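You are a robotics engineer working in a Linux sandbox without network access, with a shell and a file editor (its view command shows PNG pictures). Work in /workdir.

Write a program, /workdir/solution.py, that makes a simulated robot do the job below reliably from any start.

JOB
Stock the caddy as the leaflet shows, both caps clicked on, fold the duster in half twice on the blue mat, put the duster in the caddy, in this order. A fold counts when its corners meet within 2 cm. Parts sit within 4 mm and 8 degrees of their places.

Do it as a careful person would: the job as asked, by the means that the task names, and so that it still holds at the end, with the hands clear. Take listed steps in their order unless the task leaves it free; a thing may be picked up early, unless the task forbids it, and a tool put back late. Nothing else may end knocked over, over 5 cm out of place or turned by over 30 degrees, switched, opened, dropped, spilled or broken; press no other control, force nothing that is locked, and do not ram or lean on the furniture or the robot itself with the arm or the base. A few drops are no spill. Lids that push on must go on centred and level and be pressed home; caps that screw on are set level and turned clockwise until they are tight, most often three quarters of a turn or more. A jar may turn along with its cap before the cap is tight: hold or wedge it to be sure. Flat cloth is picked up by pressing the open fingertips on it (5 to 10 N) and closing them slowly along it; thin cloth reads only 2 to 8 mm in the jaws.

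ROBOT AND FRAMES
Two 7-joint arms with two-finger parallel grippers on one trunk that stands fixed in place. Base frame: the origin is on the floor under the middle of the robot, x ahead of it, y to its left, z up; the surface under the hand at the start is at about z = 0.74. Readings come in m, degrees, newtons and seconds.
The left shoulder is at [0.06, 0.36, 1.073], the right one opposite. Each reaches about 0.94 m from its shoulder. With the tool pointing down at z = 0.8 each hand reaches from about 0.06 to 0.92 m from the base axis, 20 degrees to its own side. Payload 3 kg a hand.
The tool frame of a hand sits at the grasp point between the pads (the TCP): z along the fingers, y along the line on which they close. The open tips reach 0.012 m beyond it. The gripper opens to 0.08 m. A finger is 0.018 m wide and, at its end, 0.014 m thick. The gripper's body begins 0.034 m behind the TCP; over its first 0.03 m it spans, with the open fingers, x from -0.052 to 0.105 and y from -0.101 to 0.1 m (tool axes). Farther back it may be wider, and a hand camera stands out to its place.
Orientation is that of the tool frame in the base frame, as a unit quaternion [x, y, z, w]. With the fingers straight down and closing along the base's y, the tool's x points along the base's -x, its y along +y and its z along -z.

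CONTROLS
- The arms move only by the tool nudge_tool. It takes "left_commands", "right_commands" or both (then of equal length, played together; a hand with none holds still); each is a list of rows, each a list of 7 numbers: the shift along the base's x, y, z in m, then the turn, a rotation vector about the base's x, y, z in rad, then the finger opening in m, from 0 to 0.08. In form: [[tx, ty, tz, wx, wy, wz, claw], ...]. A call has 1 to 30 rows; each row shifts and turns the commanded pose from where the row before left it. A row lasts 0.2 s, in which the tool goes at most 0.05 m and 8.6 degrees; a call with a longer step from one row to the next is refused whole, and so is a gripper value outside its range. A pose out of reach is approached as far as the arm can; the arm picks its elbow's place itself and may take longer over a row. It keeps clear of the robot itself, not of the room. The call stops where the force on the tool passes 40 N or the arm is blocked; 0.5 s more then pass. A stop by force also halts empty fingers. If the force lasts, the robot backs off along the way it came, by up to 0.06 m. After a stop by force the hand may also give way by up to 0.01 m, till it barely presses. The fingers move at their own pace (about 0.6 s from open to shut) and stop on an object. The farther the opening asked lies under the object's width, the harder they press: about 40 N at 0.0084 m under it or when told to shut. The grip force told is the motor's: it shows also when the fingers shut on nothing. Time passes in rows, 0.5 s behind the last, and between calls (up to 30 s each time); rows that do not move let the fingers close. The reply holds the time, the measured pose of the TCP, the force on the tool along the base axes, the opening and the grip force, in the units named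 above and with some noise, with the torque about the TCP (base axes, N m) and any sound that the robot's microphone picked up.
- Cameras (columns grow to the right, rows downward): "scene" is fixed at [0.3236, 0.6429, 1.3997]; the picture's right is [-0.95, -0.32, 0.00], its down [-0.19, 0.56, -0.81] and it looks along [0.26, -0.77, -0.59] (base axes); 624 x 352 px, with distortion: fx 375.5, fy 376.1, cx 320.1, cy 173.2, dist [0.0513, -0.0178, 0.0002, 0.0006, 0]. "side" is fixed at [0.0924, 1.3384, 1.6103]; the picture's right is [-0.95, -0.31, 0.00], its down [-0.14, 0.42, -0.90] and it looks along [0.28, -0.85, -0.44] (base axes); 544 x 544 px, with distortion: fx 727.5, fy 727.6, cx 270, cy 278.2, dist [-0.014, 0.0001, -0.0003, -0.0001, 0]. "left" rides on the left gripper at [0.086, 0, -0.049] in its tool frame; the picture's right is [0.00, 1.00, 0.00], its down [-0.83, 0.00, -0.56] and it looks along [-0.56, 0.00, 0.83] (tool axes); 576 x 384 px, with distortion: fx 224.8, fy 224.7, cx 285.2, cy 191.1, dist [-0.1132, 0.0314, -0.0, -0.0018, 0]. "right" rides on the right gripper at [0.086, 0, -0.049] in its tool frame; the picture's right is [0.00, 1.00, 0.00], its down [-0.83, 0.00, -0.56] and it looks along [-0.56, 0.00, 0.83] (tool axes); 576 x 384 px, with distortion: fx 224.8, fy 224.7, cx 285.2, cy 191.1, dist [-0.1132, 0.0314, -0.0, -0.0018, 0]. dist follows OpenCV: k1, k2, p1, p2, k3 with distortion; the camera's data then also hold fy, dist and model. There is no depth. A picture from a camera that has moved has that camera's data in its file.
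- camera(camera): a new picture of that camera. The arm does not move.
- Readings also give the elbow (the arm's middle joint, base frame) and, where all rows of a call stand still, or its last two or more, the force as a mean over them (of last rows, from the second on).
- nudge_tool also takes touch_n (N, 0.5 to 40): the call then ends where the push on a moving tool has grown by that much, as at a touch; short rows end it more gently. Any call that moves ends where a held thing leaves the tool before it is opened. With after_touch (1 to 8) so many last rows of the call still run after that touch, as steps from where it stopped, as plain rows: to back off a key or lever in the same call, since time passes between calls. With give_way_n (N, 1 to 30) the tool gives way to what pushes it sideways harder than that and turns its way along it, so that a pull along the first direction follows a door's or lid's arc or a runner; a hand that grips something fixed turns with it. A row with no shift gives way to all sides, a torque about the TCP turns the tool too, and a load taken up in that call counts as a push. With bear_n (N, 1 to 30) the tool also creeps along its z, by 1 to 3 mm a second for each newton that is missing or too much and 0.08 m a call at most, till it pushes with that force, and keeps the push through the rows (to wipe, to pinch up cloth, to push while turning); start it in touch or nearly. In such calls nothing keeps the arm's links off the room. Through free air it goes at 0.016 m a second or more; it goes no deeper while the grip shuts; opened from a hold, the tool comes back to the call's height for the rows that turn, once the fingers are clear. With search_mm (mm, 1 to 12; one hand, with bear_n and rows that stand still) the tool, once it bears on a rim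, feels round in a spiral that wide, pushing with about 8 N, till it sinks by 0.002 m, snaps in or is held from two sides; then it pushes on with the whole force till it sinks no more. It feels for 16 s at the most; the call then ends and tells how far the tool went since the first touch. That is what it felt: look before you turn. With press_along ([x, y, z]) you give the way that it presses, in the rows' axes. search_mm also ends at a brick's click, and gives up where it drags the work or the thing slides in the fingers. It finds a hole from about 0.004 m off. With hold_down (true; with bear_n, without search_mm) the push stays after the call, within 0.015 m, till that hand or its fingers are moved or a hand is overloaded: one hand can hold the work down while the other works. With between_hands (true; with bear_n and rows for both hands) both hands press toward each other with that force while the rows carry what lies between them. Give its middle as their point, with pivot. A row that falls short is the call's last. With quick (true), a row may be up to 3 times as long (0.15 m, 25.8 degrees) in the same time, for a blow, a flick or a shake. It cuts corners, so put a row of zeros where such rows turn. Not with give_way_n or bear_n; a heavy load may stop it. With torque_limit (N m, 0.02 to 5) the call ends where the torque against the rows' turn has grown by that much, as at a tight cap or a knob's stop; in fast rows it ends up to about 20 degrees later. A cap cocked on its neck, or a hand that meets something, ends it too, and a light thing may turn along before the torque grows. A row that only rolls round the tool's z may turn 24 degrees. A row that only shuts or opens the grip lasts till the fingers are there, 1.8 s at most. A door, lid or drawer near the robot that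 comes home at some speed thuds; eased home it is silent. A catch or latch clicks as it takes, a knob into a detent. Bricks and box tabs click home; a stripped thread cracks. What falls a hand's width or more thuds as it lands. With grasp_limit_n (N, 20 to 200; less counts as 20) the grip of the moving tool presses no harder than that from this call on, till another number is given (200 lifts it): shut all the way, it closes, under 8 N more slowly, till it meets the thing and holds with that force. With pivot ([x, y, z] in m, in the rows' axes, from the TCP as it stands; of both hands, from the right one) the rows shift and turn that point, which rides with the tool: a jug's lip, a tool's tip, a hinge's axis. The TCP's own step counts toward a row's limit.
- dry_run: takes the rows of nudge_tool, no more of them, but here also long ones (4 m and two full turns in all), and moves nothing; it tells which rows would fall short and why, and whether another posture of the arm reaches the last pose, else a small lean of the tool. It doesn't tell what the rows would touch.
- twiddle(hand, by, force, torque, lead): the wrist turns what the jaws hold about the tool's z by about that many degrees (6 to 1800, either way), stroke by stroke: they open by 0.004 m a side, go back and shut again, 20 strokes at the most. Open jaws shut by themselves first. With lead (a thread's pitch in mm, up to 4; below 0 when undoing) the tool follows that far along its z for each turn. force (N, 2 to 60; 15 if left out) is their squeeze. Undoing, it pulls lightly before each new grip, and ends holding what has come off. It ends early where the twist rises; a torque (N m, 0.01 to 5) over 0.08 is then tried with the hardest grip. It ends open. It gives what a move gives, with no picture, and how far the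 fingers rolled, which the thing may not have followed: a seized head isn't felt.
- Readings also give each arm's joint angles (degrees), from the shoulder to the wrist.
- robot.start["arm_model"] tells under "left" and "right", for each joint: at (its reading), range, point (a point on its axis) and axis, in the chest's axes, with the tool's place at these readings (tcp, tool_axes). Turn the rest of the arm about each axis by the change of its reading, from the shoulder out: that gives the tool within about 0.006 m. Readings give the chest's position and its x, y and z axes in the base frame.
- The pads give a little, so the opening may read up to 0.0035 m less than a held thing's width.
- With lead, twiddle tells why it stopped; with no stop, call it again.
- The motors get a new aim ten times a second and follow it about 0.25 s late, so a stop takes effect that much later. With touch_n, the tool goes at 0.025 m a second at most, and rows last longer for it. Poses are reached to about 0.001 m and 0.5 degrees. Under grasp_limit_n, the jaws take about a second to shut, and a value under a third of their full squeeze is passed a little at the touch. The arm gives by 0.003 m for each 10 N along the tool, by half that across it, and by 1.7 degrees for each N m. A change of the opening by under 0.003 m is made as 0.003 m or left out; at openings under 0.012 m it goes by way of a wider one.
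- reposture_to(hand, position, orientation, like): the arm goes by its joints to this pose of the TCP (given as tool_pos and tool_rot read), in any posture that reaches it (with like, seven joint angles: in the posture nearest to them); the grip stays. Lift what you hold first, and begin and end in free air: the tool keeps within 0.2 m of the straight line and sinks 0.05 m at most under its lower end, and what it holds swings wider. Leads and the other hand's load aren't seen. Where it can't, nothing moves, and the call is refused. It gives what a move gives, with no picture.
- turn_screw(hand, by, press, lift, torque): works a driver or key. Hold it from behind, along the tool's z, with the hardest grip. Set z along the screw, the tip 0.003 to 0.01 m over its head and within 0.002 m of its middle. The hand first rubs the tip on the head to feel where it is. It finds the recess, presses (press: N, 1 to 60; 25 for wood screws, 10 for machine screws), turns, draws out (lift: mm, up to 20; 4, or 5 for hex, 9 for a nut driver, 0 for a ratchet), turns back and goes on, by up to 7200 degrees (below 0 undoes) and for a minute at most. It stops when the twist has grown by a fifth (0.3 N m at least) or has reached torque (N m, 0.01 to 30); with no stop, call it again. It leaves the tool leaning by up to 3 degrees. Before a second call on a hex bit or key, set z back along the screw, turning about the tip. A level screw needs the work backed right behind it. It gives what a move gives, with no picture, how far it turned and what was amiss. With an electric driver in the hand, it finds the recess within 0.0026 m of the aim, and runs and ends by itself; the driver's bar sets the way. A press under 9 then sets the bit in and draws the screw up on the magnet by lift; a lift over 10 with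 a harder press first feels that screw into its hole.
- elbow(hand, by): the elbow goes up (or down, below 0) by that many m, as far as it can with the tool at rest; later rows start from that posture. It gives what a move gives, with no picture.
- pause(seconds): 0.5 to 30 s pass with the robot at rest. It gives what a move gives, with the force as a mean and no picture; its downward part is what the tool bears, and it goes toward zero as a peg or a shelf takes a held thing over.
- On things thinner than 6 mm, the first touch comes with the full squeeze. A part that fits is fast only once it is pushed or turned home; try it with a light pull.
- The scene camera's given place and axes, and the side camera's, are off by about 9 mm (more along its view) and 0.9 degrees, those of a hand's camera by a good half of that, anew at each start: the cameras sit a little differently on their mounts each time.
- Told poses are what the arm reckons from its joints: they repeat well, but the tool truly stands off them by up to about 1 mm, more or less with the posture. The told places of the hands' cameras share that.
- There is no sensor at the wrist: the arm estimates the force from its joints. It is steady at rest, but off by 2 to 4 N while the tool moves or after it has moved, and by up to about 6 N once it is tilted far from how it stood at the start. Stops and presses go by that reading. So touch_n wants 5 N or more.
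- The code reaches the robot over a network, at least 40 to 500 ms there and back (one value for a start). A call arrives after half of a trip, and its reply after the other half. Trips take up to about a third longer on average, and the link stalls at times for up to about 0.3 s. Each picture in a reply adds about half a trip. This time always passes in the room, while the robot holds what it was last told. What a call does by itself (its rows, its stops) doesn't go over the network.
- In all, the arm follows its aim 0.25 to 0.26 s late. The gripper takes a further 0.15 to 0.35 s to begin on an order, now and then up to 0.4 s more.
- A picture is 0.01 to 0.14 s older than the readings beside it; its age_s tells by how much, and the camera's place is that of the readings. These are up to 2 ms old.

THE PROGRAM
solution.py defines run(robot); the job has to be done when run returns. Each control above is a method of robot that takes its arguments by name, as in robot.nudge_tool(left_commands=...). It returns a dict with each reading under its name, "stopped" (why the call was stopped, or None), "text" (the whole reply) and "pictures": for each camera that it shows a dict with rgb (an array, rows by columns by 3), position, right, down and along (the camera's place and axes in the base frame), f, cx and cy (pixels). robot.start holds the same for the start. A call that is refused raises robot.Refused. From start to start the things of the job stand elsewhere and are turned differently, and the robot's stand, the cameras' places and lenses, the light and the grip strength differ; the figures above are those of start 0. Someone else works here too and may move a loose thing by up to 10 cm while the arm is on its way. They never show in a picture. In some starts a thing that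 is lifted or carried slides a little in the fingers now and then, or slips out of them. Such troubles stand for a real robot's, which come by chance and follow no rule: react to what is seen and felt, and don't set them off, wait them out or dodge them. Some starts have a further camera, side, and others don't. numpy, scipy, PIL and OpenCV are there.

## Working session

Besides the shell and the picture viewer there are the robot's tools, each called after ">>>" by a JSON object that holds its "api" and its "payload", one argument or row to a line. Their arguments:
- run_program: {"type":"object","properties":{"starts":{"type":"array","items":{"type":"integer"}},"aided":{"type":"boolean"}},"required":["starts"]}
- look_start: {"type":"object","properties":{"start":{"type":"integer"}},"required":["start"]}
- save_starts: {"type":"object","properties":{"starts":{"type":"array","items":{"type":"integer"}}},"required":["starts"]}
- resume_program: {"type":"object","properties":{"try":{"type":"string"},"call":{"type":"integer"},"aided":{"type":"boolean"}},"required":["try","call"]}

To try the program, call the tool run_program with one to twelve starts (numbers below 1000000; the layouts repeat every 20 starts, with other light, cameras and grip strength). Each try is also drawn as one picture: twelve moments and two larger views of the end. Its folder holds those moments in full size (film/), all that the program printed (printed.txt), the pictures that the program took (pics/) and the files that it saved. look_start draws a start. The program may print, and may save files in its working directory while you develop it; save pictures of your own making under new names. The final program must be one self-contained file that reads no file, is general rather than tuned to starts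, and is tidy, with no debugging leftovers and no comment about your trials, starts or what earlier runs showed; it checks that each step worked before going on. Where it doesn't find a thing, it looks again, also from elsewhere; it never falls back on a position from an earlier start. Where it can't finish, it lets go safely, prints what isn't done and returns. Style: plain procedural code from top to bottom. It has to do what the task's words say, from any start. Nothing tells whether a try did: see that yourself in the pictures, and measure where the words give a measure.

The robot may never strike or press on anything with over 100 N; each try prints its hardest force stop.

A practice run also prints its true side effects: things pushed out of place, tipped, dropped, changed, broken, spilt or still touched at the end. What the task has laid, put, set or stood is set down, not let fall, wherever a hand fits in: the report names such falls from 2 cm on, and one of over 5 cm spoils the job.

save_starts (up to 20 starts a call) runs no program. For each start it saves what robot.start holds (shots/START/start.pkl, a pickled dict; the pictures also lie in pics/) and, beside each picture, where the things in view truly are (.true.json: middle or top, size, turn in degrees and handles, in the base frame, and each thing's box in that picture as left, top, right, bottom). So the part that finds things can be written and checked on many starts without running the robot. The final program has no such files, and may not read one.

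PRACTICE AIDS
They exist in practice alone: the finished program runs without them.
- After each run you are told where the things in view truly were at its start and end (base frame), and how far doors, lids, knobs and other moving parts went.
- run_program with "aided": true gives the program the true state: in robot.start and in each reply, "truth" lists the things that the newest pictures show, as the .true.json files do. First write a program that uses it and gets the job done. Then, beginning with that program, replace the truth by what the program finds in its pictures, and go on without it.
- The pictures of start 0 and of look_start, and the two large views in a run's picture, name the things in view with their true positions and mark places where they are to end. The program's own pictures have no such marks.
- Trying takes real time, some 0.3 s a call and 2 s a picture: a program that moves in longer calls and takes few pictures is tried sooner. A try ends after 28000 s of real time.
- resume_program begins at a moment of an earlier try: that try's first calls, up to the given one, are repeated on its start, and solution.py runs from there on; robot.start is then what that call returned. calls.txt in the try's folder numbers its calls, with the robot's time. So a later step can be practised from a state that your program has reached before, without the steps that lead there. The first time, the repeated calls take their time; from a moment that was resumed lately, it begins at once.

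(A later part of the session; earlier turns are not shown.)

```bash
cd /workdir && cat src/e_cloth.py
```

```text
# ---------------------------------------------------------------- spreading the duster

DUSTER_SIDE = 0.272
PINCH = 0.03                     # the opening with which the fingertips are set on the cloth
WIDE_PINCH = 0.044
ANY_TURN = (0, 25, -25, 45, -45, 70, -70, 90, -90, 135, -135, 180)


def work_line(job):
    """How far from the mat's right edge the middle of the free part of the mat lies."""
    caddy = placed(grid((BLOCK_HALF[0], TRAY_MIDDLE - BLOCK_HALF[1]), (-BLOCK_HALF[1], BLOCK_HALF[1]), 0), job["caddy"])
    return max((on_mat(job, caddy)[:, 1].max() + MAT_SIZE[1]) / 2, MAT_SIZE[1] - 0.18)


def work_front(job):
    """How far from the mat's near edge the spread duster is to begin."""
    return np.clip(on_mat(job, job["leaflet"])[0] - 0.35, 0.035, max(0.05, 0.31 - job["mat"][0]))


def area_of(outline):
    return cv2.contourArea(outline.astype(np.float32), True)


def duster_outline(job, view, height):
    """The duster's outline, anticlockwise in steps of 2 mm, or None."""
    ahead, left = np.arange(-0.1, 0.62, 0.001), np.arange(-0.02, MAT_SIZE[1] + 0.05, 0.001)
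    pixels = project(view, placed(grid(ahead, left, height), job["mat"])).reshape(len(ahead), len(left), 2)
    yellow = sample(view["masks"]["yellow"], pixels) > 0.5
    yellow = cv2.morphologyEx(yellow.astype(np.uint8), cv2.MORPH_OPEN, np.ones((3, 3)))
    yellow = cv2.morphologyEx(yellow, cv2.MORPH_CLOSE, np.ones((5, 5)))
    contour = max(cv2.findContours(yellow, cv2.RETR_EXTERNAL, cv2.CHAIN_APPROX_NONE)[0], key=cv2.contourArea, default=None)
    if contour is None or cv2.contourArea(contour) < 3000:
        return None
    line = placed(np.c_[ahead[contour[:, 0, 1]], left[contour[:, 0, 0]], np.zeros(len(contour))], job["mat"])[:, :2]
    line = ndimage.gaussian_filter1d(line[::int(np.sign(area_of(line)))], 1.5, axis=0, mode="wrap")
    along = np.cumsum(np.linalg.norm(line - np.roll(line, 1, axis=0), axis=1))
    steps = np.arange(0, along[-1], 0.002)
    return np.c_[np.interp(steps, along, line[:, 0], period=along[-1]), np.interp(steps, along, line[:, 1], period=along[-1])]


def look_down(job, xy, height):
    """A view with the right hand's camera straight above this place."""
    yaw = min(165, middle_yaw("right", xy) + 110)
    return look_from(job, xy - facing(yaw, -24).apply(CAMERA_PLACE)[:2], height, yaw, -24)


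def free_fingers(job, hand, lean):
    """Tips the hand low over the mat and draws it aside, which sheds the duster if it has caught on a finger."""
    park(job, HANDS[hand == "left"])
    spot = mat_point(job, work_front(job) + 0.12, work_line(job) - 0.04)
    yaw = middle_yaw(hand, spot)
    aside = spot - 0.08 * np.sign(lean) * heading(yaw)
    travel(job, hand, at(spot, 0.3), yaw, OPEN)
    follow(job, {hand: [(at(spot, 0.1), yaw), (at(spot, 0.1), (yaw, lean)), (at(aside, 0.1), None), (at(aside, 0.2), None)]})
    park(job, "left")


def see_duster(job, level=0.002):
    """The duster's outline, which lies so high, as seen from above it."""
    park(job, "left")
    for lean in (-45, 45) * 3:
        job["claw"]["right"] = OPEN
        view = look_down(job, job["duster"], 0.33)
        outline = duster_outline(job, view, level)
        jaws = tool_pos(job, "right") + tool_rot(job, "right").apply(grid(0, np.linspace(-0.04, 0.04, 17), (-0.012, -0.004)))
        caught = sample(view["masks"]["yellow"], project(view, jaws)[:, None]).mean() > 0.1
        if caught or outline is None:
            print("  lost", caught)  # dev
            free_fingers(job, "right" if caught else "left", lean)
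            job["duster"] = mat_point(job, 0.2, 0.5 if lean < 0 else 0.3)
            continue
        aim, job["duster"] = job["duster"], (outline.min(axis=0) + outline.max(axis=0)) / 2
        if np.linalg.norm(job["duster"] - aim) < 0.06:
            job["view"] = view; report(job, outline)  # dev
            return outline
    raise RuntimeError("the duster was not found")


def tips_of(outline):
    """The outline's outward corners, each with how much it looks like a corner of the cloth itself."""
    def turning(reach):
        before, after = outline - np.roll(outline, reach, axis=0), np.roll(outline, -reach, axis=0) - outline
        return wrap(bearing(after.T) - bearing(before.T)), after - before

    (near, _), (middle, inward), (far, _) = turning(5), turning(11), turning(20)
    sharp = near + middle
    tips = []
    for index in np.flatnonzero((sharp == ndimage.maximum_filter1d(sharp, 15, mode="wrap")) & (middle > 25)):
        square = np.exp(-((middle[index] - 88) / 22) ** 2 - ((far[index] - middle[index] - 3) / 25) ** 2
                        - (max(middle[index] - near[index] - 8, 0) / 20) ** 2)
        tips.append({"index": index, "place": outline[index], "inward": unit(inward[index]), "turn": middle[index],
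                     "corner": max(square, 0.45 * np.clip((middle[index] - 40) / 60, 0, 1))})
    return tips


def edge_between(outline, first, second):
    """The outline from one tip to the next, and how straight it runs."""
    edge = np.roll(outline, -first["index"], axis=0)[:(second["index"] - first["index"]) % len(outline) + 1]
    bulge = (edge - edge[0]) @ heading(bearing(edge[-1] - edge[0]) - 90)
    return edge, np.exp(-(bulge.max() / 0.012) ** 2 - (bulge.min() / 0.025) ** 2)


def pair_merit(outline, first, second):
    """How much it promises to lift the duster by two tips, the second of which follows the first."""
    length = np.linalg.norm(second["place"] - first["place"])
    corners = first["corner"] + second["corner"] + 2 * first["corner"] * second["corner"]
    return ((0.1 < length < DUSTER_SIDE + 0.012) * (0.15 + corners) * (0.25 + edge_between(outline, first, second)[1])
            * (0.1 + length) * 0.6 ** (first["tried"] + second["tried"]))


def tilted(angles, way, tilt):
    """The angles with the fingertips swung that way by so many degrees."""
    swing = Rotation.from_rotvec(tilt * np.append(heading(bearing(way) - 90), 0), degrees=True)
    yaw, pitch, roll = (swing * facing(*angles) * DOWN.inv()).as_euler("ZYX", degrees=True)
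    return np.array([angles[0] + wrap(yaw - angles[0]), -pitch, roll])


def workable(poses):
    """The hands' poses, tilted as far as it takes to reach them and to keep the arms apart."""
    middle, options = np.mean([place for place, _ in poses.values()], axis=0), []
    for inward in range(0, 31, 5):
        option = {}
        for hand, (place, angles) in poses.items():
            angles = tilted(angles, middle - place, inward)
            option[hand] = place, max((tilted(angles, place - SHOULDERS[hand], tilt) for tilt in (0, 8, -8, 16, -16, 24, -24, 32, 40)),
                                      key=lambda angles: min(spare_reach(hand, place, angles), 0.012))
        gap = clearance("right", *option["right"], 0, arm_balls("left", *option["left"])) if len(poses) == 2 else 1
        options.append((gap, option))
        if gap > 0.01:
            break
    return max(options, key=lambda option: option[0])[1]


def carry(job, way, **options):
    """Leads the hands through a list of their poses."""
    return follow(job, {hand: [poses[hand] for poses in way] for hand in way[0]}, **options)


def plan_hands(job, spots, yaws, opening, turns=(0, 180)):
    """The cost and the angles with which the hands best work at their spots, near their yaws; None if they cannot."""
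    points, options = obstacles(job), {}
    for hand, spot in spots.items():
        place, options[hand] = at(spot, TIP), []
        for turn, lean in grid(turns, (0, 10, 20, -10, -20, -30)):
            off_middle = wrap(yaws[hand] + turn - middle_yaw(hand, place))
            angles = np.array([middle_yaw(hand, place) + off_middle, lean, 0])
            if (min(spare_reach(hand, place + rise * UP, angles) for rise in (0, 0.08)) > 0.005
                    and room_around(job, hand, place, angles, opening, points) > 0.008):
                askew = abs(turn if len(spots) == 2 else wrap(turn, 180))
                options[hand].append((askew / 90 + abs(lean) / 60 + abs(off_middle) / 2000, angles))
        options[hand].sort(key=lambda option: option[0])
    if len(spots) == 1:
        return next(((cost, {hand: angles}) for cost, angles in options[hand]), None)
    plans = []
    for left_cost, left in options["left"][:20]:
        balls = arm_balls("left", at(spots["left"], TIP), left)
        for right_cost, right in options["right"][:20]:
            gap = clearance("right", at(spots["right"], TIP), right, opening, balls)
            if gap > 0.01:
                plans.append((left_cost + right_cost + 25 * max(0.02 - gap, 0), {"left": left, "right": right}))
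    return min(plans, key=lambda plan: plan[0], default=None)


def plan_one_hand(job, spot, yaw, opening, turns=(0, 180)):
    """The hand that best works alone at the spot and its angles, or None."""
    plans = [(plan[0] + 0.2 * (hand == "left"), hand, plan[1][hand]) for hand in HANDS
             if (plan := plan_hands(job, {hand: spot}, {hand: yaw}, opening, turns))]
    return min(plans, key=lambda plan: plan[0])[1:] if plans else None


def hover_over(job, spots, angles, opening):
    """Brings the hands just above their spots, and the other one out of the way; returns whether they got there."""
    for hand in HANDS:
        if hand not in spots:
            park(job, hand)
    for hand in sorted(spots, reverse=True):
        first = beside(spots["left"], spots["right"]) if hand == "left" and len(spots) == 2 else spots[hand]
        if travel(job, hand, at(first, 0.1), angles[hand], opening):
            return False
    follow(job, {hand: [(at(spot, height), angles[hand]) for height in (0.1, 0.04)] for hand, spot in spots.items()}, step=0.025)
    return all(np.linalg.norm(tool_pos(job, hand)[:2] - spot) < 0.006 for hand, spot in spots.items())


def beside(left, right):
    """Where the left hand waits while the right one comes or goes."""
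    away = left + 0.12 * unit(unit(left - right) + (0, 1)) - SHOULDERS["left"][:2]
    return SHOULDERS["left"][:2] + unit(away) * np.clip(np.linalg.norm(away), 0.36, 0.76)


def press_on(job, hands, force):
    """Sets the fingertips on the cloth with this force or a little more."""
    lift_to(job, hands, TIP + 0.001, step=0.005, touch_n=6)
    for _ in range(10):
        hands = [hand for hand in hands if tool_force(job, hand)[2] < force]
        rows = {}
        for hand in hands:
            push = tool_force(job, hand)[2]
            gap = np.clip(tool_pos(job, hand)[2] - TABLE - TIP - 0.002, 0, 0.003) * (push < 2.5)
            rows[hand] = [[0, 0, -down, 0, 0, 0, job["claw"][hand]] for down in (gap + 0.0003 * (force + 3 - push), 0)]
        if not rows or play(job, rows):
            break


def lift_to(job, hands, height, **options):
    follow(job, {hand: [(at(tool_pos(job, hand), height), None)] for hand in hands}, **options)


def pinch(job, spots, angles, opening):
    """Pinches up the top layer at the spots; returns whether every hand has got hold of it."""
    if not hover_over(job, spots, angles, opening):
        return False
    for deeper in (0, 0.006, 0.012):
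        empty = [hand for hand in spots if not holds_cloth(job, hand)]
        if not empty:
            break
        if deeper:
            follow(job, {hand: [(at(spots[hand] + deeper * unit(job["duster"] - spots[hand]), 0.04), None)] for hand in empty},
                   claw=opening + deeper, rest=2)
        press_on(job, empty, 6)
        closing = [[0] * 6 + [width] for width in np.linspace(opening + deeper, 0, 8)[1:]]
        shut_and_lift(job, {hand: closing for hand in empty})
    return all(holds_cloth(job, hand) for hand in spots)


def scoop(job, edges, inward, angles, depth, thick):
    """One finger of each hand holds the cloth down while the other pushes all layers of its edge up against it."""
    def pose(hand, opening):
        roll = np.degrees(thick / max(opening + 0.014, 0.032))
        return at(edges[hand] + (depth + wider - opening / 2) * inward, -opening / 2 * np.radians(roll)), rolled(angles[hand], inward, roll)

    def row(hand, before, after):
        (start, start_angles), (end, end_angles) = pose(hand, before), pose(hand, after)
        return [*(end - start), *(facing(*end_angles) * facing(*start_angles).inv()).as_rotvec(), after]

    for wider in (0, 0.003, 0.006):
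        openings = np.linspace(depth + 0.012 + 2 * wider, 0.004, 11)[[0, 0, *range(11)]]
        poses = {hand: pose(hand, openings[0]) for hand in edges if not holds_cloth(job, hand)}
        if not poses:
            break
        if wider:
            follow(job, {hand: [(at(place, 0.04), turn)] for hand, (place, turn) in poses.items()}, claw=openings[0], rest=3)
        elif not hover_over(job, {hand: poses[hand][0][:2] for hand in edges}, {hand: poses[hand][1] for hand in edges}, openings[0]):
            break
        press_on(job, poses, 6)
        shut_and_lift(job, {hand: [row(hand, *pair) for pair in zip(openings, openings[1:])] + [[0] * 7] for hand in poses})
    return all(holds_cloth(job, hand) for hand in edges)


def shut_and_lift(job, rows):
    if play(job, rows, grasp_limit_n=200):
        set_claw(job, rows, 0)
    f = [round(tool_force(job, hand)[2]) for hand in rows]  # dev
    lift_to(job, rows, 0.034, step=0.01, rest=2)
    print("  took", job["now"]["clock"], len(next(iter(rows.values()))), {hand[0]: jaw_width(job, hand) for hand in rows}, f)  # dev


def holds_cloth(job, hand):
    return job["claw"][hand] == 0 and jaw_width(job, hand) > 0.0008


def let_go(job, hands, opening=PINCH):
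    set_claw(job, hands, opening)
    lift_to(job, hands, max(0.08, *(tool_pos(job, hand)[2] - TABLE for hand in hands)), step=0.02)


def withdraw(job, hands):
    if len(hands) == 2:
        move(job, "left", at(beside(*(tool_pos(job, hand)[:2] for hand in HANDS)), max(0.12, tool_pos(job, "left")[2] - TABLE)))
    park(job, "left")


def lay_out(job, hands):
    """Lifts the held duster till it hangs free, and draws it toward the robot while it sinks; returns why that stopped."""
    angles = {hand: tool_angles(job, hand) for hand in hands}
    middle, line = np.mean([tool_pos(job, hand)[:2] for hand in hands], axis=0), work_line(job)
    offsets = {hand: tool_pos(job, hand)[:2] - middle for hand in hands}
    both = len(hands) == 2
    turn = wrap(job["mat"][2] + 90 - bearing(offsets["left"])) if both else 0
    length = 0.27 if both else 0.34
    front = work_front(job)
    far = min(on_mat(job, job["leaflet"])[0] - 0.03, front + 0.11 + length)

    def poses(centre, height, share=1):
        legs = {}
        for hand in hands:
            place = at(centre + placed([(*offsets[hand], 0)], (0, 0, share * turn))[0, :2], height)
            yaw = np.clip(angles[hand][0] + share * turn, *middle_yaw(hand, place) + np.array([-115, 115]))
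            legs[hand] = place, np.array([yaw, *angles[hand][1:] * (1 - share)])
        return workable(legs)

    start = mat_point(job, front + 0.2, line)
    rise = [poses(middle, height, 0) for height in (0.1, 0.2)]
    if carry(job, rise + [poses(middle + k * (start - middle), length + 0.06, k) for k in (0, 0.25, 0.5, 0.75, 1)], step=0.03):
        return job["now"]["stopped"]
    if both:
        for hand in hands:
            offsets[hand] = 0.123 * unit(offsets[hand])
        follow(job, {hand: [(place, None)] for hand, (place, _) in poses(start, length + 0.06).items()}, step=0.003, touch_n=6)
        half = np.linalg.norm(tool_pos(job, "left") - tool_pos(job, "right")) / 2 - 0.003
        half -= TIP * np.mean([np.linalg.norm(tool_rot(job, hand).apply(UP)[:2]) for hand in hands])
        offsets = {hand: half * unit(offset) for hand, offset in offsets.items()}
        print("  stretched", round(2 * half, 3), [jaw_width(job, hand) for hand in hands])  # dev
    job["duster"] = mat_point(job, front + length / 2, line)
    descent = ((far - 0.01, length), (front + length - 0.05, length - 0.05), (front + 0.025, 0.028))
    return (carry(job, [poses(start, length + 0.06), poses(mat_point(job, far, line), length + 0.04)], step=0.03, rest=4)
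            or carry(job, [poses(mat_point(job, ahead, line), height) for ahead, height in descent], step=0.025))


def spot_inside(outline, place, depth=0.023):
    """The point nearest to the place that lies so deep inside the outline, or as deep as it can."""
    spots = place + grid(*[np.arange(-0.06, 0.061, 0.002)] * 2)
    depths = np.array([cv2.pointPolygonTest(outline.astype(np.float32), tuple(spot), True) for spot in spots])
    return spots[np.argmin(np.linalg.norm(spots - place, axis=1) + 4 * np.maximum(depth - depths, 0))]


def grips_for(outline, first, second):
    """The ways to take two tips, the better first: their spots, and for a scoop the way into the cloth."""
    edge, straight = edge_between(outline, first, second)
    grips = [([first["spot"], second["spot"]], None)]
    if straight > 0.3 and not first["tried"] + second["tried"] and area_of(outline) > 0.3 * DUSTER_SIDE ** 2:
        along = (edge - edge[0]) @ unit(edge[-1] - edge[0])
        grips.insert(0, (edge[(along > 0.014) & (along < along[-1] - 0.014)][[0, -1]], heading(bearing(edge[-1] - edge[0]) + 90)))
    return grips


def tries_at(job, spot):
    """How often the duster has been taken hold of about here, one time after the other."""
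    return sum(np.linalg.norm(spot - other) < 0.045 for other in job["tried"])


def choose_grip(job, outline):
    """Where the hands are to take hold of the duster next, their angles, and the way of the scoop or None for a pinch."""
    tips = tips_of(outline)
    for tip in tips:
        tip["spot"] = spot_inside(outline, tip["place"])
        tip["tried"] = tries_at(job, tip["spot"])
    pairs = sorted(((pair_merit(outline, first, second), i, k) for i, first in enumerate(tips) for k, second in enumerate(tips)), reverse=True)
    best, grip = 0.04, None
    for merit, i, k in pairs[:8]:
        for rank, (ends, inward) in enumerate(grips_for(outline, tips[i], tips[k]) if merit > best else []):
            for left, right in (ends, ends[::-1]):
                way, spots = bearing(left - right), {"left": left, "right": right}
                if merit / (1 + rank) > best and abs(wrap(way - 90)) < 110:
                    plan = plan_hands(job, spots, {"left": way + 180, "right": way}, WIDE_PINCH, ANY_TURN if inward is None else (0, 180))
                    worth = merit / (1 + rank + 0.2 * plan[0] + 0.002 * abs(wrap(way - 90))) if plan else 0
                    if worth > best:
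                        best, grip = worth, (spots, plan[1], inward)
    print(" pairs", [round(float(m), 2) for m, i, k in pairs[:3]], round(best, 2), grip and grip[2] is not None)  # dev
    if grip:
        return grip
    middle = outline.mean(axis=0)
    for tip in sorted(tips, key=lambda tip: -0.6 ** tip["tried"] * (tip["corner"] + 8 * np.linalg.norm(tip["place"] - middle))):
        plan = plan_one_hand(job, tip["spot"], bearing(tip["inward"]), PINCH, ANY_TURN)
        if plan:
            return {plan[0]: tip["spot"]}, {plan[0]: plan[1]}, None
    raise RuntimeError("the duster is out of reach")


def lift_and_lay(job, outline):
    """Takes the duster by two tips or by one and lays it out anew, unless a scoop has caught more than one layer."""
    spots, angles, inward = choose_grip(job, outline)
    draw(job, outline, spots, angles, inward)  # dev
    if inward is None:
        pinch(job, spots, angles, PINCH)
    else:
        scoop(job, spots, inward, angles, 0.024, 0.0014)
    doubled = inward is not None and max(jaw_width(job, hand) for hand in spots) > 0.0028
    failed = [spot for hand, spot in spots.items() if doubled or not holds_cloth(job, hand)]
    if failed:
        job["tried"] += failed
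    else:
        if lay_out(job, list(spots)) and len(spots) == 2:
            free = "left" if holds_cloth(job, "right") else "right"
            set_claw(job, [free], PINCH)
            park(job, free)
            del spots[free]
            lay_out(job, list(spots))
        job["tried"] = [tool_pos(job, hand)[:2] for hand, spot in spots.items() for _ in range(1 + tries_at(job, spot))]
    let_go(job, spots)
    withdraw(job, spots)


def corners_of(outline, yaw=0):
    """Where the four sides of the outline meet, looking toward yaw: near right, far right, far left, near left."""
    box = cv2.boxPoints(cv2.minAreaRect(outline.astype(np.float32))).astype(float)
    box = box[::int(np.sign(area_of(box)))]
    box = np.roll(box, -np.argmax([unit(side) @ heading(yaw) for side in np.roll(box, -1, axis=0) - box]), axis=0)
    lines = []
    for start, end in zip(box, np.roll(box, -1, axis=0)):
        way = bearing(end - start)
        share = (outline - start) @ heading(way) / np.linalg.norm(end - start)
        inward = (outline - start) @ heading(way + 90)
        side = outline[(np.abs(share - 0.5) < 0.36) & (inward < inward.max() / 2)]
        side = side if len(side) > 5 else np.array([start, end])
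        dx, dy, x, y = cv2.fitLine(1000 * side.astype(np.float32), cv2.DIST_HUBER, 0, 0.01, 0.01).ravel()
        lines.append((-dy, dx, (dx * y - dy * x) / 1000))
    lines = np.array(lines, float)
    return np.array([np.linalg.lstsq(lines[[i - 1, i], :2], lines[[i - 1, i], 2], rcond=None)[0] for i in range(4)])


def sides_of(corners):
    """The lengths of the right, far, left and near side."""
    return np.linalg.norm(np.roll(corners, -1, axis=0) - corners, axis=1)


def missing_at(outline, corners):
    """How far each corner lies outside the outline."""
    return np.array([-cv2.pointPolygonTest(outline.astype(np.float32), tuple(corner), True) for corner in corners])


def rolled(angles, way, roll):
    """The angles rolled so that the finger that lies toward way is the higher one."""
    return np.array([*angles[:2], roll * np.sign(heading(angles[0] + 90) @ way)])


def sweep(job, ends, ways, angles):
    """One finger holds the cloth while the other strokes it out to its edge, which turns back what lies folded over."""
    starts = {hand: ends[hand] - OPEN * ways[hand] for hand in ends}
    follow(job, {hand: [(at(starts[hand], 0.06), rolled(angles[hand], ways[hand], 1.5))] for hand in ends}, claw=0.012, rest=2)
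    lift_to(job, ends, 0.03)
    press_on(job, ends, 3)
    play(job, {hand: [[*0.0034 * ways[hand], 0, 0, 0, 0, opening] for opening in np.linspace(0.0188, OPEN, 10)]
               + [[0] * 6 + [OPEN]] for hand in ends}, bear_n=4)
    lift_to(job, ends, 0.07, step=0.02)


def smooth(job, end, way):
    """Strokes the cloth out to this point of its edge with one hand."""
    spot = end - 0.06 * way
    plan = plan_one_hand(job, spot, bearing(way) + 90, OPEN)
    if plan:
        hand, angles = plan
        park(job, HANDS[hand == "left"])
        if not travel(job, hand, at(spot, 0.08), angles, 0.012):
            sweep(job, {hand: end}, {hand: way}, {hand: angles})


def smooth_corner(job, corners, i, missing):
    way = unit(unit(corners[i] - corners[i - 1]) + unit(corners[i] - corners[i - 3]))
    smooth(job, corners[i] - max(0, 2 * missing - 0.055) * way, way)


def lies_square(job, outline):
    """Whether the duster lies nearly open and square to the mat."""
    corners = corners_of(outline)
    askew = wrap(bearing((np.roll(corners, -1, axis=0) - corners).T) - job["mat"][2], 90)
    print("  spread?", askew.round(), (1000 * missing_at(outline, corners)).round(), round(area_of(outline) / DUSTER_SIDE ** 2, 2))  # dev
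    return (sides_of(corners).min() > 0.21 and np.abs(askew).max() < 15 and np.ptp(askew) < 10
            and area_of(outline) > 0.9 * area_of(corners) and missing_at(outline, corners).max() < 0.055)


def spread_duster(job):
    """Lifts, lays out and smooths the duster until it lies flat; returns its outline."""
    strokes = 0
    for attempt in range(20):
        outline = see_duster(job)
        if over_caddy(job, outline).any():
            shake_out(job, outline)
            continue
        if lies_square(job, outline):
            corners, leeway = corners_of(outline), 0.0003 * attempt
            missing = missing_at(outline, corners)
            whole = sides_of(corners).min() > DUSTER_SIDE - 0.012 - leeway and area_of(outline) > (DUSTER_SIDE - 0.007 - leeway) ** 2
            if whole and missing.max() < 0.006 + 0.001 * strokes + leeway:
                return outline
            ears = np.flatnonzero(missing > (0.006 if whole else (1, 0.012, 0.012, 1)))
            if len(ears) and strokes < 1 + whole:
                strokes += 1
                for i in ears:
                    smooth_corner(job, corners, i, missing[i])
                continue
        strokes = 0
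        lift_and_lay(job, outline)
    raise RuntimeError("the duster does not lie flat")
```

```bash
cd /workdir && cat src/f_fold.py src/g_run.py src/t_common.py
```

```text
# ---------------------------------------------------------------- folding the duster and putting it away

CORNER_GAP = 0.02


def back_off(job, hand):
    """Lets go of the cloth and draws the fingers straight out of it."""
    set_claw(job, [hand], 0.024)
    shift(job, hand, tool_rot(job, hand).apply(-0.07 * UP), step=0.015)


def fold_once(job, outline):
    """Lifts the flat duster by its middle line and draws it onto the mat doubled; returns whether it was held all the way."""
    corners = corners_of(outline)
    across, along = corners[2:].sum(axis=0) - corners[:2].sum(axis=0), corners[1:3].sum(axis=0) - corners[::3].sum(axis=0)
    # The fold is set a little askew, which makes up for what the outer layer loses round the second fold.
    way, half = 0.45 * bearing(across) + 0.55 * (bearing(along) + 90) + 0.6, np.linalg.norm(across) / 4 - 0.02
    sides = {"left": 1, "right": -1}
    spots = {hand: corners.mean(axis=0) + side * half * heading(way) + 0.0015 * heading(way + 90) for hand, side in sides.items()}
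    plan = plan_hands(job, spots, {"left": way + 180, "right": way}, WIDE_PINCH, (0, 15, -15))
    done = plan is not None and pinch(job, spots, plan[1], WIDE_PINCH)
    if done:
        first, line = max(-0.05, 0.27 - job["mat"][0]), work_line(job)
        last = min(first + 0.26, on_mat(job, job["leaflet"])[0] - 0.08)
        path = [workable({hand: (at(mat_point(job, first + k * (last - first), line + side * half), height),
                                 plan[1][hand] + (job["mat"][2] + 90 - way, 0, 0)) for hand, side in sides.items()})
                for k, height in ((0, 0.16), (0, 0.135), (0.45, 0.112), (0.72, 0.085), (1, 0.028))]
        carry(job, [{hand: (at(spots[hand], 0.16), None) for hand in HANDS}, path[0]], step=0.02, rest=4)
        carry(job, path[1:], step=0.015)
        done = all(holds_cloth(job, hand) for hand in HANDS)
        job["duster"] = mat_point(job, last - 0.06, line)
    let_go(job, HANDS)
    withdraw(job, HANDS)
    return done


def misfit(outline, depth, width):
    """How far the outline is from a rectangle of this size."""
    corners = corners_of(outline)
    return max(np.abs(sides_of(corners) - (depth, width, depth, width)).max(), missing_at(outline, corners).max() - 0.005)


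def fold_again(job, outline):
    """Lays the right end of the once folded duster on its left end; returns whether it was held all the way."""
    corners = corners_of(outline)
    right, left = corners[:2].mean(axis=0), corners[2:].mean(axis=0)
    way = unit(left - right)
    goal, yaw = left - 0.044 * way, bearing(way) - 90
    hand = "right" if spare_reach("right", at(goal, 0.03), rolled((yaw, 0), way, -25)) > 0.012 else "left"
    plan = plan_hands(job, {hand: right + 0.03 * way}, {hand: yaw}, OPEN)
    done = plan is not None and scoop(job, {hand: right}, way, plan[1], 0.045, 0.0028)
    if done:
        lift_to(job, [hand], 0.052, step=0.015, rest=2)
        start, path = tool_pos(job, hand)[:2], []
        for k, height, roll in ((0.25, 0.068, 0), (0.55, 0.096, -8), (0.82, 0.063, -18), (1, 0.021, -25)):
            angles = rolled(plan[1][hand], way, roll)
            path.append((at(start + k * (goal - start), height) - facing(*angles).apply(TIP * UP), angles))
        follow(job, {hand: path}, step=0.02)
        done = holds_cloth(job, hand)
        job["duster"] = left + (right - left) / 4
    back_off(job, hand)
    return done


def layer_corners(view, place, ways):
    """The corners of the layers that show round a place: points from which edges run about along both ways."""
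    steps, inner, length = np.arange(-0.02, 0.07, 0.0004), np.s_[125:, 125:], 40
    points = place + np.c_[grid(steps, steps) @ ways, np.zeros(len(steps) ** 2)].reshape(len(steps), len(steps), 3)
    pixels = project(view, points)
    light = np.log(sample(view["smooth"], pixels)[..., :2].mean(axis=2) + 8)
    blueness = sample(view["tint"], pixels)[..., 1]
    cloth = blueness < 0.6 * np.median(blueness[inner])

    def slope(image, blur):
        return np.array([ndimage.gaussian_filter(image, blur, order) for order in ((1, 0), (0, 1))])

    def along_edge(turn, order):
        edge = np.tensordot(heading(turn + 90)[::order], rise, 1)
        return np.mean([np.roll(edge, -np.rint(k * heading(turn)[::order]).astype(int), (0, 1)) for k in range(2, length)], axis=0)

    rise = slope(light, 1) - slope(light, 4)
    rise = np.where(ndimage.minimum_filter(cloth, 5), rise / (5.5 * np.median(np.abs(rise[0][inner])) + 1e-4), slope(6.0 * cloth, 1))
    rise /= np.maximum(np.linalg.norm(rise, axis=0), 1)
    first, second = ([along_edge(order * turn, order) for turn in range(-32, 33, 4)] for order in (1, -1))
    rating = np.minimum(first, ndimage.maximum_filter1d(second, 13, axis=0)).max(axis=0)
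    rating = ndimage.gaussian_filter(rating, 1)[:-length, :-length]
    return points[:-length, :-length][(rating == ndimage.maximum_filter(rating, 13)) & (rating > 0.62), :2]


def see_corners(job, corners, level):
    """The corners of the layers at the last of these corners, as seen at a slant from close by."""
    ways = np.array([unit(corners[2] - corners[3]), unit(corners[0] - corners[3])])
    points, middle = obstacles(job), middle_yaw("right", corners[3])
    for lean, turn in grid((0, -12, -24, -36), (55, 20, 90)):
        yaw = middle + wrap(bearing(ways[1]) + turn - middle)
        camera = facing(yaw, lean).apply(CAMERA_PLACE)
        place = at(corners[3] + (0.008 - (0.047 + camera[2]) * np.array([0.14, 0.42])) @ ways - camera[:2], 0.055)
        if room_around(job, "right", place, (yaw, lean), OPEN, points) > 0.015 and spare_reach("right", place, (yaw, lean)) > 0:
            break
    job["claw"]["right"] = OPEN
    view = look_from(job, place, 0.055, yaw, lean)
    keep(job, view, corners, level, ways, layer_corners(view, at(corners[3], level), ways))  # dev
    return layer_corners(view, at(corners[3], level), ways)


def gap_of(points):
    return np.linalg.norm(points[:, None] - points, axis=2).max() if len(points) else np.inf


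def shake_out(job, outline):
    """Lifts the top layer of the duster by the corner away from the caddy's block, and lays it out on the mat."""
    free = placed([(-0.3, 0.2, 0)], job["caddy"])[0, :2] if over_caddy(job, outline).any() else mat_point(job, 0, MAT_SIZE[1])
    for place in sorted(outline[::8], key=lambda place: np.linalg.norm(place - free)):
        spot = spot_inside(outline, place, 0.038)
        plan = plan_hands(job, {"right": spot}, {"right": bearing(job["duster"] - spot)}, PINCH, ANY_TURN)
        if plan:
            if pinch(job, {"right": spot}, plan[1], PINCH):
                lay_out(job, ["right"])
            break
    let_go(job, ["right"])
    job["tried"] = [tool_pos(job, "right")[:2]]


def fold_duster(job, strict):
    """Spreads the duster and folds it twice; returns whether that has worked."""
    if not fold_once(job, spread_duster(job)):
        return False
    outline = see_duster(job)
    print("FOLD1", round(misfit(outline, 0.1345, 0.277), 4))  # dev
    if misfit(outline, 0.1345, 0.277) > (0.0075 if strict else 0.02) or not fold_again(job, outline):
        job["tried"] = [spot_inside(outline, corner) for corner in np.repeat(corners_of(outline), (1, 3, 3, 1), axis=0)]
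        return False
    outline = see_duster(job)
    print("FOLD2", round(misfit(outline, 0.137, 0.139), 3))  # dev
    for _ in range(2):
        if misfit(outline, 0.137, 0.139) > 0.03:
            break
        corners = corners_of(outline)
        smooth(job, corners[2:].mean(axis=0), unit(corners[3] - corners[0]))
        smooth_corner(job, corners, 3, 0)
        outline = see_duster(job)
        print("TIDY", round(misfit(outline, 0.137, 0.139), 3))  # dev
        if misfit(outline, 0.137, 0.139) < 0.02 and gap_of(see_corners(job, corners_of(outline), 0.006)) < CORNER_GAP + 0.003 or not strict:
            return True
    shake_out(job, outline)
    return False


def tray_middle(job):
    return placed([(TRAY_MIDDLE, 0, 0)], job["caddy"])[0, :2]


def plan_entry(job):
    """The way, along the block, on which the duster is drawn into the tray, where the hand ends and its angles there."""
    points, tray = obstacles(job), tray_middle(job)
    way = heading(job["caddy"][2] + 90)
    way = way * np.sign(way @ (tray - mat_point(job, 0.35, 0.4)))
    yaw, plans = wrap(bearing(way) + 90), []
    for beyond, lean, roll in grid((0.044, 0.038, 0.033), (0, 10, 20, -10, -20), (0, 6, 12, 18)):
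        angles = rolled((yaw, lean), way, roll)
        end = tray + beyond * way - facing(*angles).apply(TIP * UP)[:2]
        places = [at(end - back * way, height) for back, height in ((0, 0.03), (0.05, 0.06), (0.17, 0.06), (0.02, 0.12))]
        room = min(min(room_around(job, "right", place, angles, 0.024, points), spare_reach("right", place, angles)) for place in places)
        plans.append((min(room, 0.012) + 0.5 * beyond - 1e-4 * (abs(lean) + roll), way, end, angles))
    return max(plans, key=lambda plan: plan[0])[1:]


def draw_into_tray(job, outline):
    """Takes the folded duster by its last fold and draws it over the rim into the tray; returns whether it was held all the way."""
    corners = corners_of(outline)
    fold, yaw = corners[:2].mean(axis=0), bearing(corners[1] - corners[0])
    way, end, angles = plan_entry(job)
    plan = plan_hands(job, {"right": fold + 0.02 * heading(yaw + 90)}, {"right": yaw}, OPEN, (0,))
    done = plan is not None and scoop(job, {"right": fold}, heading(yaw + 90), plan[1], 0.026, 0.003)
    if done:
        lift_to(job, ["right"], 0.052, step=0.015, rest=2)
        rel(job)  # dev
        start, start_angles = tool_pos(job, "right")[:2], plan[1]["right"]
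        lead = end - np.clip((end - start) @ way - 0.1, 0.17, 0.26) * way
        bend = lead + 0.4 * (start - lead) - 0.4 * max((start - lead) @ way, 0) * way
        path = [(at(bend, 0.055), start_angles), (at(lead, 0.06), (start_angles + angles) / 2), (at(end - 0.1 * way, 0.065), angles),
                (at(end - 0.04 * way, 0.06), angles), (at(end, 0.045), angles), (at(end, 0.03), angles)]
        follow(job, {"right": path}, step=0.01)
        done = holds_cloth(job, "right")
        job["duster"] = tray_middle(job)
    back_off(job, "right")
    return done


def slide_top(job, spot, by):
    """Slides the duster's top layer with the fingertips."""
    plan = plan_hands(job, {"right": spot}, {"right": job["caddy"][2]}, 0.004, ANY_TURN)
    if plan and hover_over(job, {"right": spot}, plan[1], 0.004):
        press_on(job, ["right"], 4)
        shift(job, "right", np.append(by, 0), step=0.003)
        lift_to(job, ["right"], 0.07, step=0.02)


def square_up(job, outline):
    """Slides the top layer, which falls short on the way over the rim, back to the others; returns the gap that is left."""
    corners = corners_of(outline, plan_entry(job)[2][0])
    inward, found = unit(corners[0] - corners[3]), see_corners(job, corners, FLOOR + 0.006)
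    for _ in range(4):
        gap = gap_of(found)
        if not 0.014 < gap < 0.06 or np.ptp(found @ inward) < 0.009 or np.ptp(found @ heading(bearing(inward) + 90)) > 0.024:
            break
        by = found[np.argmin(found @ inward)] - found[np.argmax(found @ inward)] + 0.006 * inward
        by = unit(by) * min(1.25 * np.linalg.norm(by), 0.018)
        print("  slide", (1000 * by).round())  # dev
        slide_top(job, found[np.argmax(found @ inward)] + 0.055 * unit(corners[1] - corners[3]), by)
        found = see_corners(job, corners, FLOOR + 0.006)
        if gap_of(found) > gap - 0.002:
            break
    return gap_of(found)


def stow_duster(job):
    """Puts the folded duster in the caddy's tray; returns whether it lies inside with its corners together."""
    outline = see_duster(job)
    for _ in range(3):
        if over_caddy(job, outline).any() or misfit(outline, 0.137, 0.139) > 0.03:
            break
        outline = see_duster(job, FLOOR + 0.002 if draw_into_tray(job, outline) else 0.002)
    print("TRAY", round(misfit(outline, 0.138, 0.138), 3), (np.abs(in_caddy(job, outline) - (TRAY_MIDDLE, 0)).max(0) * 1000).round())  # dev
    if over_caddy(job, outline).mean() < 0.6 or square_up(job, outline) > CORNER_GAP - 0.001:
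        return False
    outline = see_duster(job, FLOOR + 0.002)
    print("FIXED", round(misfit(outline, 0.138, 0.138), 3), (np.abs(in_caddy(job, outline) - (TRAY_MIDDLE, 0)).max(0) * 1000).round())  # dev
    return np.abs(in_caddy(job, outline) - (TRAY_MIDDLE, 0)).max() < BLOCK_HALF[1] + 0.006 and misfit(outline, 0.138, 0.14) < 0.026


# ---------------------------------------------------------------- the whole job

def clear_hands(job):
    """Sets down whatever the hands still hold, and takes them up and away."""
    holding = [hand for hand in HANDS if job["claw"][hand] == 0]
    if holding:
        lift_to(job, holding, 0.025, step=0.005, touch_n=6)
        let_go(job, holding, 0.05)
    for hand in HANDS:
        lift_to(job, [hand], max(0.25, tool_pos(job, hand)[2] - TABLE))


def run(robot):
    job = {"robot": robot, "now": robot.start, "claw": dict.fromkeys(HANDS, OPEN), "heard": "", "balance": {},
           "mount": dict.fromkeys(HANDS, np.zeros(6)), "parts": {}, "stocked": [], "bumps": [], "tried": []}
    job["T"] = {}  # dev
    stowed = False
    try:
        survey(job)
        stock_caddy(job)
        dump(job); print("STOCKED", job["now"]["clock"])  # dev
        for tries_left in range(6, -1, -1):
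            if fold_duster(job, strict=tries_left > 1):
                check_stock(job)
                stowed = stow_duster(job)
            if stowed and again(job): stowed = False  # dev
            if stowed:
                break
        check_stock(job)
    except (RuntimeError, robot.Refused) as trouble:
        print(f"Stopped: {trouble}.")
    clear_hands(job)
    for name in PARTS:
        if name not in job["stocked"]:
            print(f"Not done: the {name} is not in its place.")
    if not stowed:
        print("Not done: the duster does not lie in the caddy with its corners together.")
    print("END", job["now"]["clock"], " " * 2500)  # dev

def say(job, tag, hand='right'):
    n=job['now']
    print(tag, n['clock'], n[hand+'_tool_pos'], n[hand+'_wrist_force'], n[hand+'_gripper_width'], n[hand+'_gripper_force'], (n['stopped'] or '')[:20])
def begin(robot):
    return {'robot': robot, 'now': robot.start, 'claw': {h: (0.0 if robot.start[h+'_gripper_force']>3 else min(0.08,robot.start[h+'_gripper_width'])) for h in HANDS}, 'T': {}, 'heard':'',
      'balance':{}, 'mount':{h:np.zeros(6) for h in HANDS}, 'parts':{}, 'stocked':[], 'bumps':[], 'tried':[], 'heap':np.zeros((0,3))}
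_play = play
def play(job, rows, **o):
    s = _play(job, rows, **o)
    if s and 'as much as was asked' not in s: print('STOP', job['now']['clock'], s[:80], '' if 'held thing' in s else [(job['now'][h+'_tool_pos'],job['now'][h+'_elbow'],job['now'][h+'_joint angles']) for h in rows])
    x={k:v for k,v in job['now'].items() if not k.startswith(('left_','right_','chest','text','clock','stopped','pict','truth','arm_m','head','stops so')) and 'joints allow' not in k}
    if x: print('NOTE', job['now']['clock'], x)
    return s
def dump(job):
    print('STATE', repr({k:(job[k].round(5).tolist()) for k in ('mat','leaflet','caddy')}|{'mount':job['mount']['right'].round(4).tolist()}))
def snap(job,cam):
    r=job['robot'].camera(camera=cam)
    for t in r.get('truth',[]):
        if t['name']=='duster': job['T']=t
    return r
_look=look
def look(job,hand):
    real=job['robot']
    class Spy:
        def camera(self,camera):
            r=real.camera(camera=camera); job['rgb']=r['pictures'][camera]['rgb']
            for t in r.get('truth',[]):
                if t['name']=='duster': job['T']=t
            return r
    job['robot']=Spy()
    try: return _look(job,hand)
    finally: job['robot']=real
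def report(job,outline):
    job['n']=job.get('n',0)+1
    Q=corners_of(outline); C=np.array(job['T'].get('own_corners',np.zeros((4,3))))[:,:2]
    gaps=[int(1000*np.linalg.norm(C[i]-C[k])) for i in range(4) for k in range(i) if np.linalg.norm(C[i]-C[k])<.1]
    print('SEE',job['n'],job['now']['clock'],job['T'].get('lies_open'),job['T'].get('top_z'),cs(job),'Q',str((Q*1000).round().astype(int).tolist()).replace(',',''),(sides_of(Q)*1000).round(),gaps)
    draw(job,outline,{},{})
def draw(job,outline,spots,angles,inward=None):
    if spots: print(' grip',{h:(spots[h].round(3).tolist(),np.round(angles[h]).tolist()) for h in spots})
    c=(outline.min(0)+outline.max(0))/2; t=np.arange(-0.2,0.2,0.00125)[:320]
    X=np.stack(np.broadcast_arrays(c[0]-t[:,None],c[1]-t[None,:],TABLE+0.002),-1)
    im=cv2.remap(job['rgb'][:,:,::-1].copy(),project(job['view'],X).astype(np.float32),None,cv2.INTER_CUBIC)
    px=lambda p:(int(round((c[1]-p[1]+.2)*800)),int(round((c[0]-p[0]+.2)*800)))
    for p in outline[::3]: cv2.circle(im,px(p),0,(255,255,255),-1)
    for i,p in enumerate(job['T'].get('own_corners',[])): cv2.circle(im,px(p),2,(0,0,255),-1); cv2.putText(im,str(i),px(p),0,.4,(0,0,255))
    for h,p in spots.items():
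        d=heading(angles[h][0]+90)*0.015; cv2.line(im,px(p-d),px(p+d),(255,0,0) if h=='left' else (0,160,0),2)
    cv2.imwrite(f"see{job['n']:02d}.png",im)
    np.savez(f"see{job['n']:02d}.npz",outline=outline,corners=np.array(job['T'].get('own_corners',[])))
def restore(job,st):
    for k in ('mat','leaflet','caddy'): job[k]=np.array(st[k])
    job['mount']['right']=np.array(st['mount']); job['stocked']=list(PARTS); job['parts']={n:(seat_of(job,n),UP) for n in PARTS}
    job['duster']=mat_point(job,0.16,0.5)

ST0={'mat':[0.40096,-0.51544,0.24],'leaflet':[0.85336,-0.1006,3.24],'caddy':[0.66621,-0.38576,-0.154],'mount':[0.5074,-0.5396,-6.2138,0.3376,0.5252,-0.4082]}
def corners(job): return np.array(job['T']['own_corners'])[:,:2]
def cs(job): return ' '.join('(%d %d %d)'%tuple(np.round((np.array(c)-(0,0,TABLE))*1000)) for c in job['T'].get('own_corners',[]))
def shot(job,*hands):
    for h in hands: snap(job,h); job['k']=job.get('k',0)+1
    print('  C',job['now']['clock'],cs(job),[((tool_pos(job,h)-(0,0,TABLE))*1000).round().astype(int).tolist() for h in hands if h in HANDS])
ST65={'mat': [0.4012, -0.566, 0.2], 'leaflet': [0.77987, -0.16947, 0.8], 'caddy': [0.6852, -0.46599, 0.6997], 'mount': [-2.5823, 1.8713, 1.4882, 0.5059, -0.0078, -0.2412]}
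ST30={'mat': [0.4488, -0.5168, -0.13333], 'leaflet': [0.86785, -0.08232, 0.13333], 'caddy': [0.61677, -0.43639, -97.46314], 'mount': [2.3467, 0.7201, 8.7258, 0.2787, -0.5084, -0.4847]}
ST31={'mat': [0.1984, -0.5168, -0.06667], 'leaflet': [0.65084, -0.12531, 0.73333], 'caddy': [0.46602, -0.38559, 0.04623], 'mount': [-2.3548, 5.9405, -3.1353, 0.3147, -0.094, -0.0953]}
ST58={'mat': [0.349, -0.5666, -0.2], 'leaflet': [0.79432, -0.18014, 0.0], 'caddy': [0.50188, -0.48377, -92.15363], 'mount': [-0.9503, -2.4721, 5.1102, -0.4904, 0.2965, -0.0078]}
def keep(job,v,c,level,ways,found):
    job['m']=job.get('m',0)+1; C=np.array(job['T'].get('own_corners',np.zeros((4,3)))); G=C[:,None]-C
    np.savez_compressed(f"close{job['m']:02d}.npz",c=c[3],level=level,ways=ways,corners=C,rgb=job['rgb'],place=v['place'],axes=v['axes'],lens=v['lens'],dist=v['dist'],balance=np.append(*job['balance']['right']))
    print('GAP',job['m'],round(1000*np.linalg.norm(found[:,None]-found,axis=2).max(initial=0),1),'xy',round(1000*np.linalg.norm(G[...,:2],axis=2).max()),'3d',round(1000*np.linalg.norm(G,axis=2).max()))
def again(job):
    job['cycles']=job.get('cycles',0)+1; print('STOWED',job['now']['clock'])
    return job['cycles']<CYCLES and job['now']['clock']<1000
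def resumed(robot):
    job=begin(robot); job['t0']=min(POINTS,key=lambda t:abs(t-robot.start['clock'])); restore(job,POINTS[job['t0']]); dump(job)
    job['duster']=(tool_pos(job,'right')+tool_rot(job,'right').apply(CAMERA_PLACE))[:2]
    return job
def rel(job):
    if 'truth' not in job['robot'].start: return
    snap(job,'right'); C=np.array(job['T']['own_corners'])*1000; print('   rel',(C[:,1]-C[2,1]).round(),(C[:,0]-C[2,0]).round(),C[:,2]-740,'trail',round(C[2,1]-1000*tool_pos(job,'right')[1]),jaw_width(job,'right'))
```

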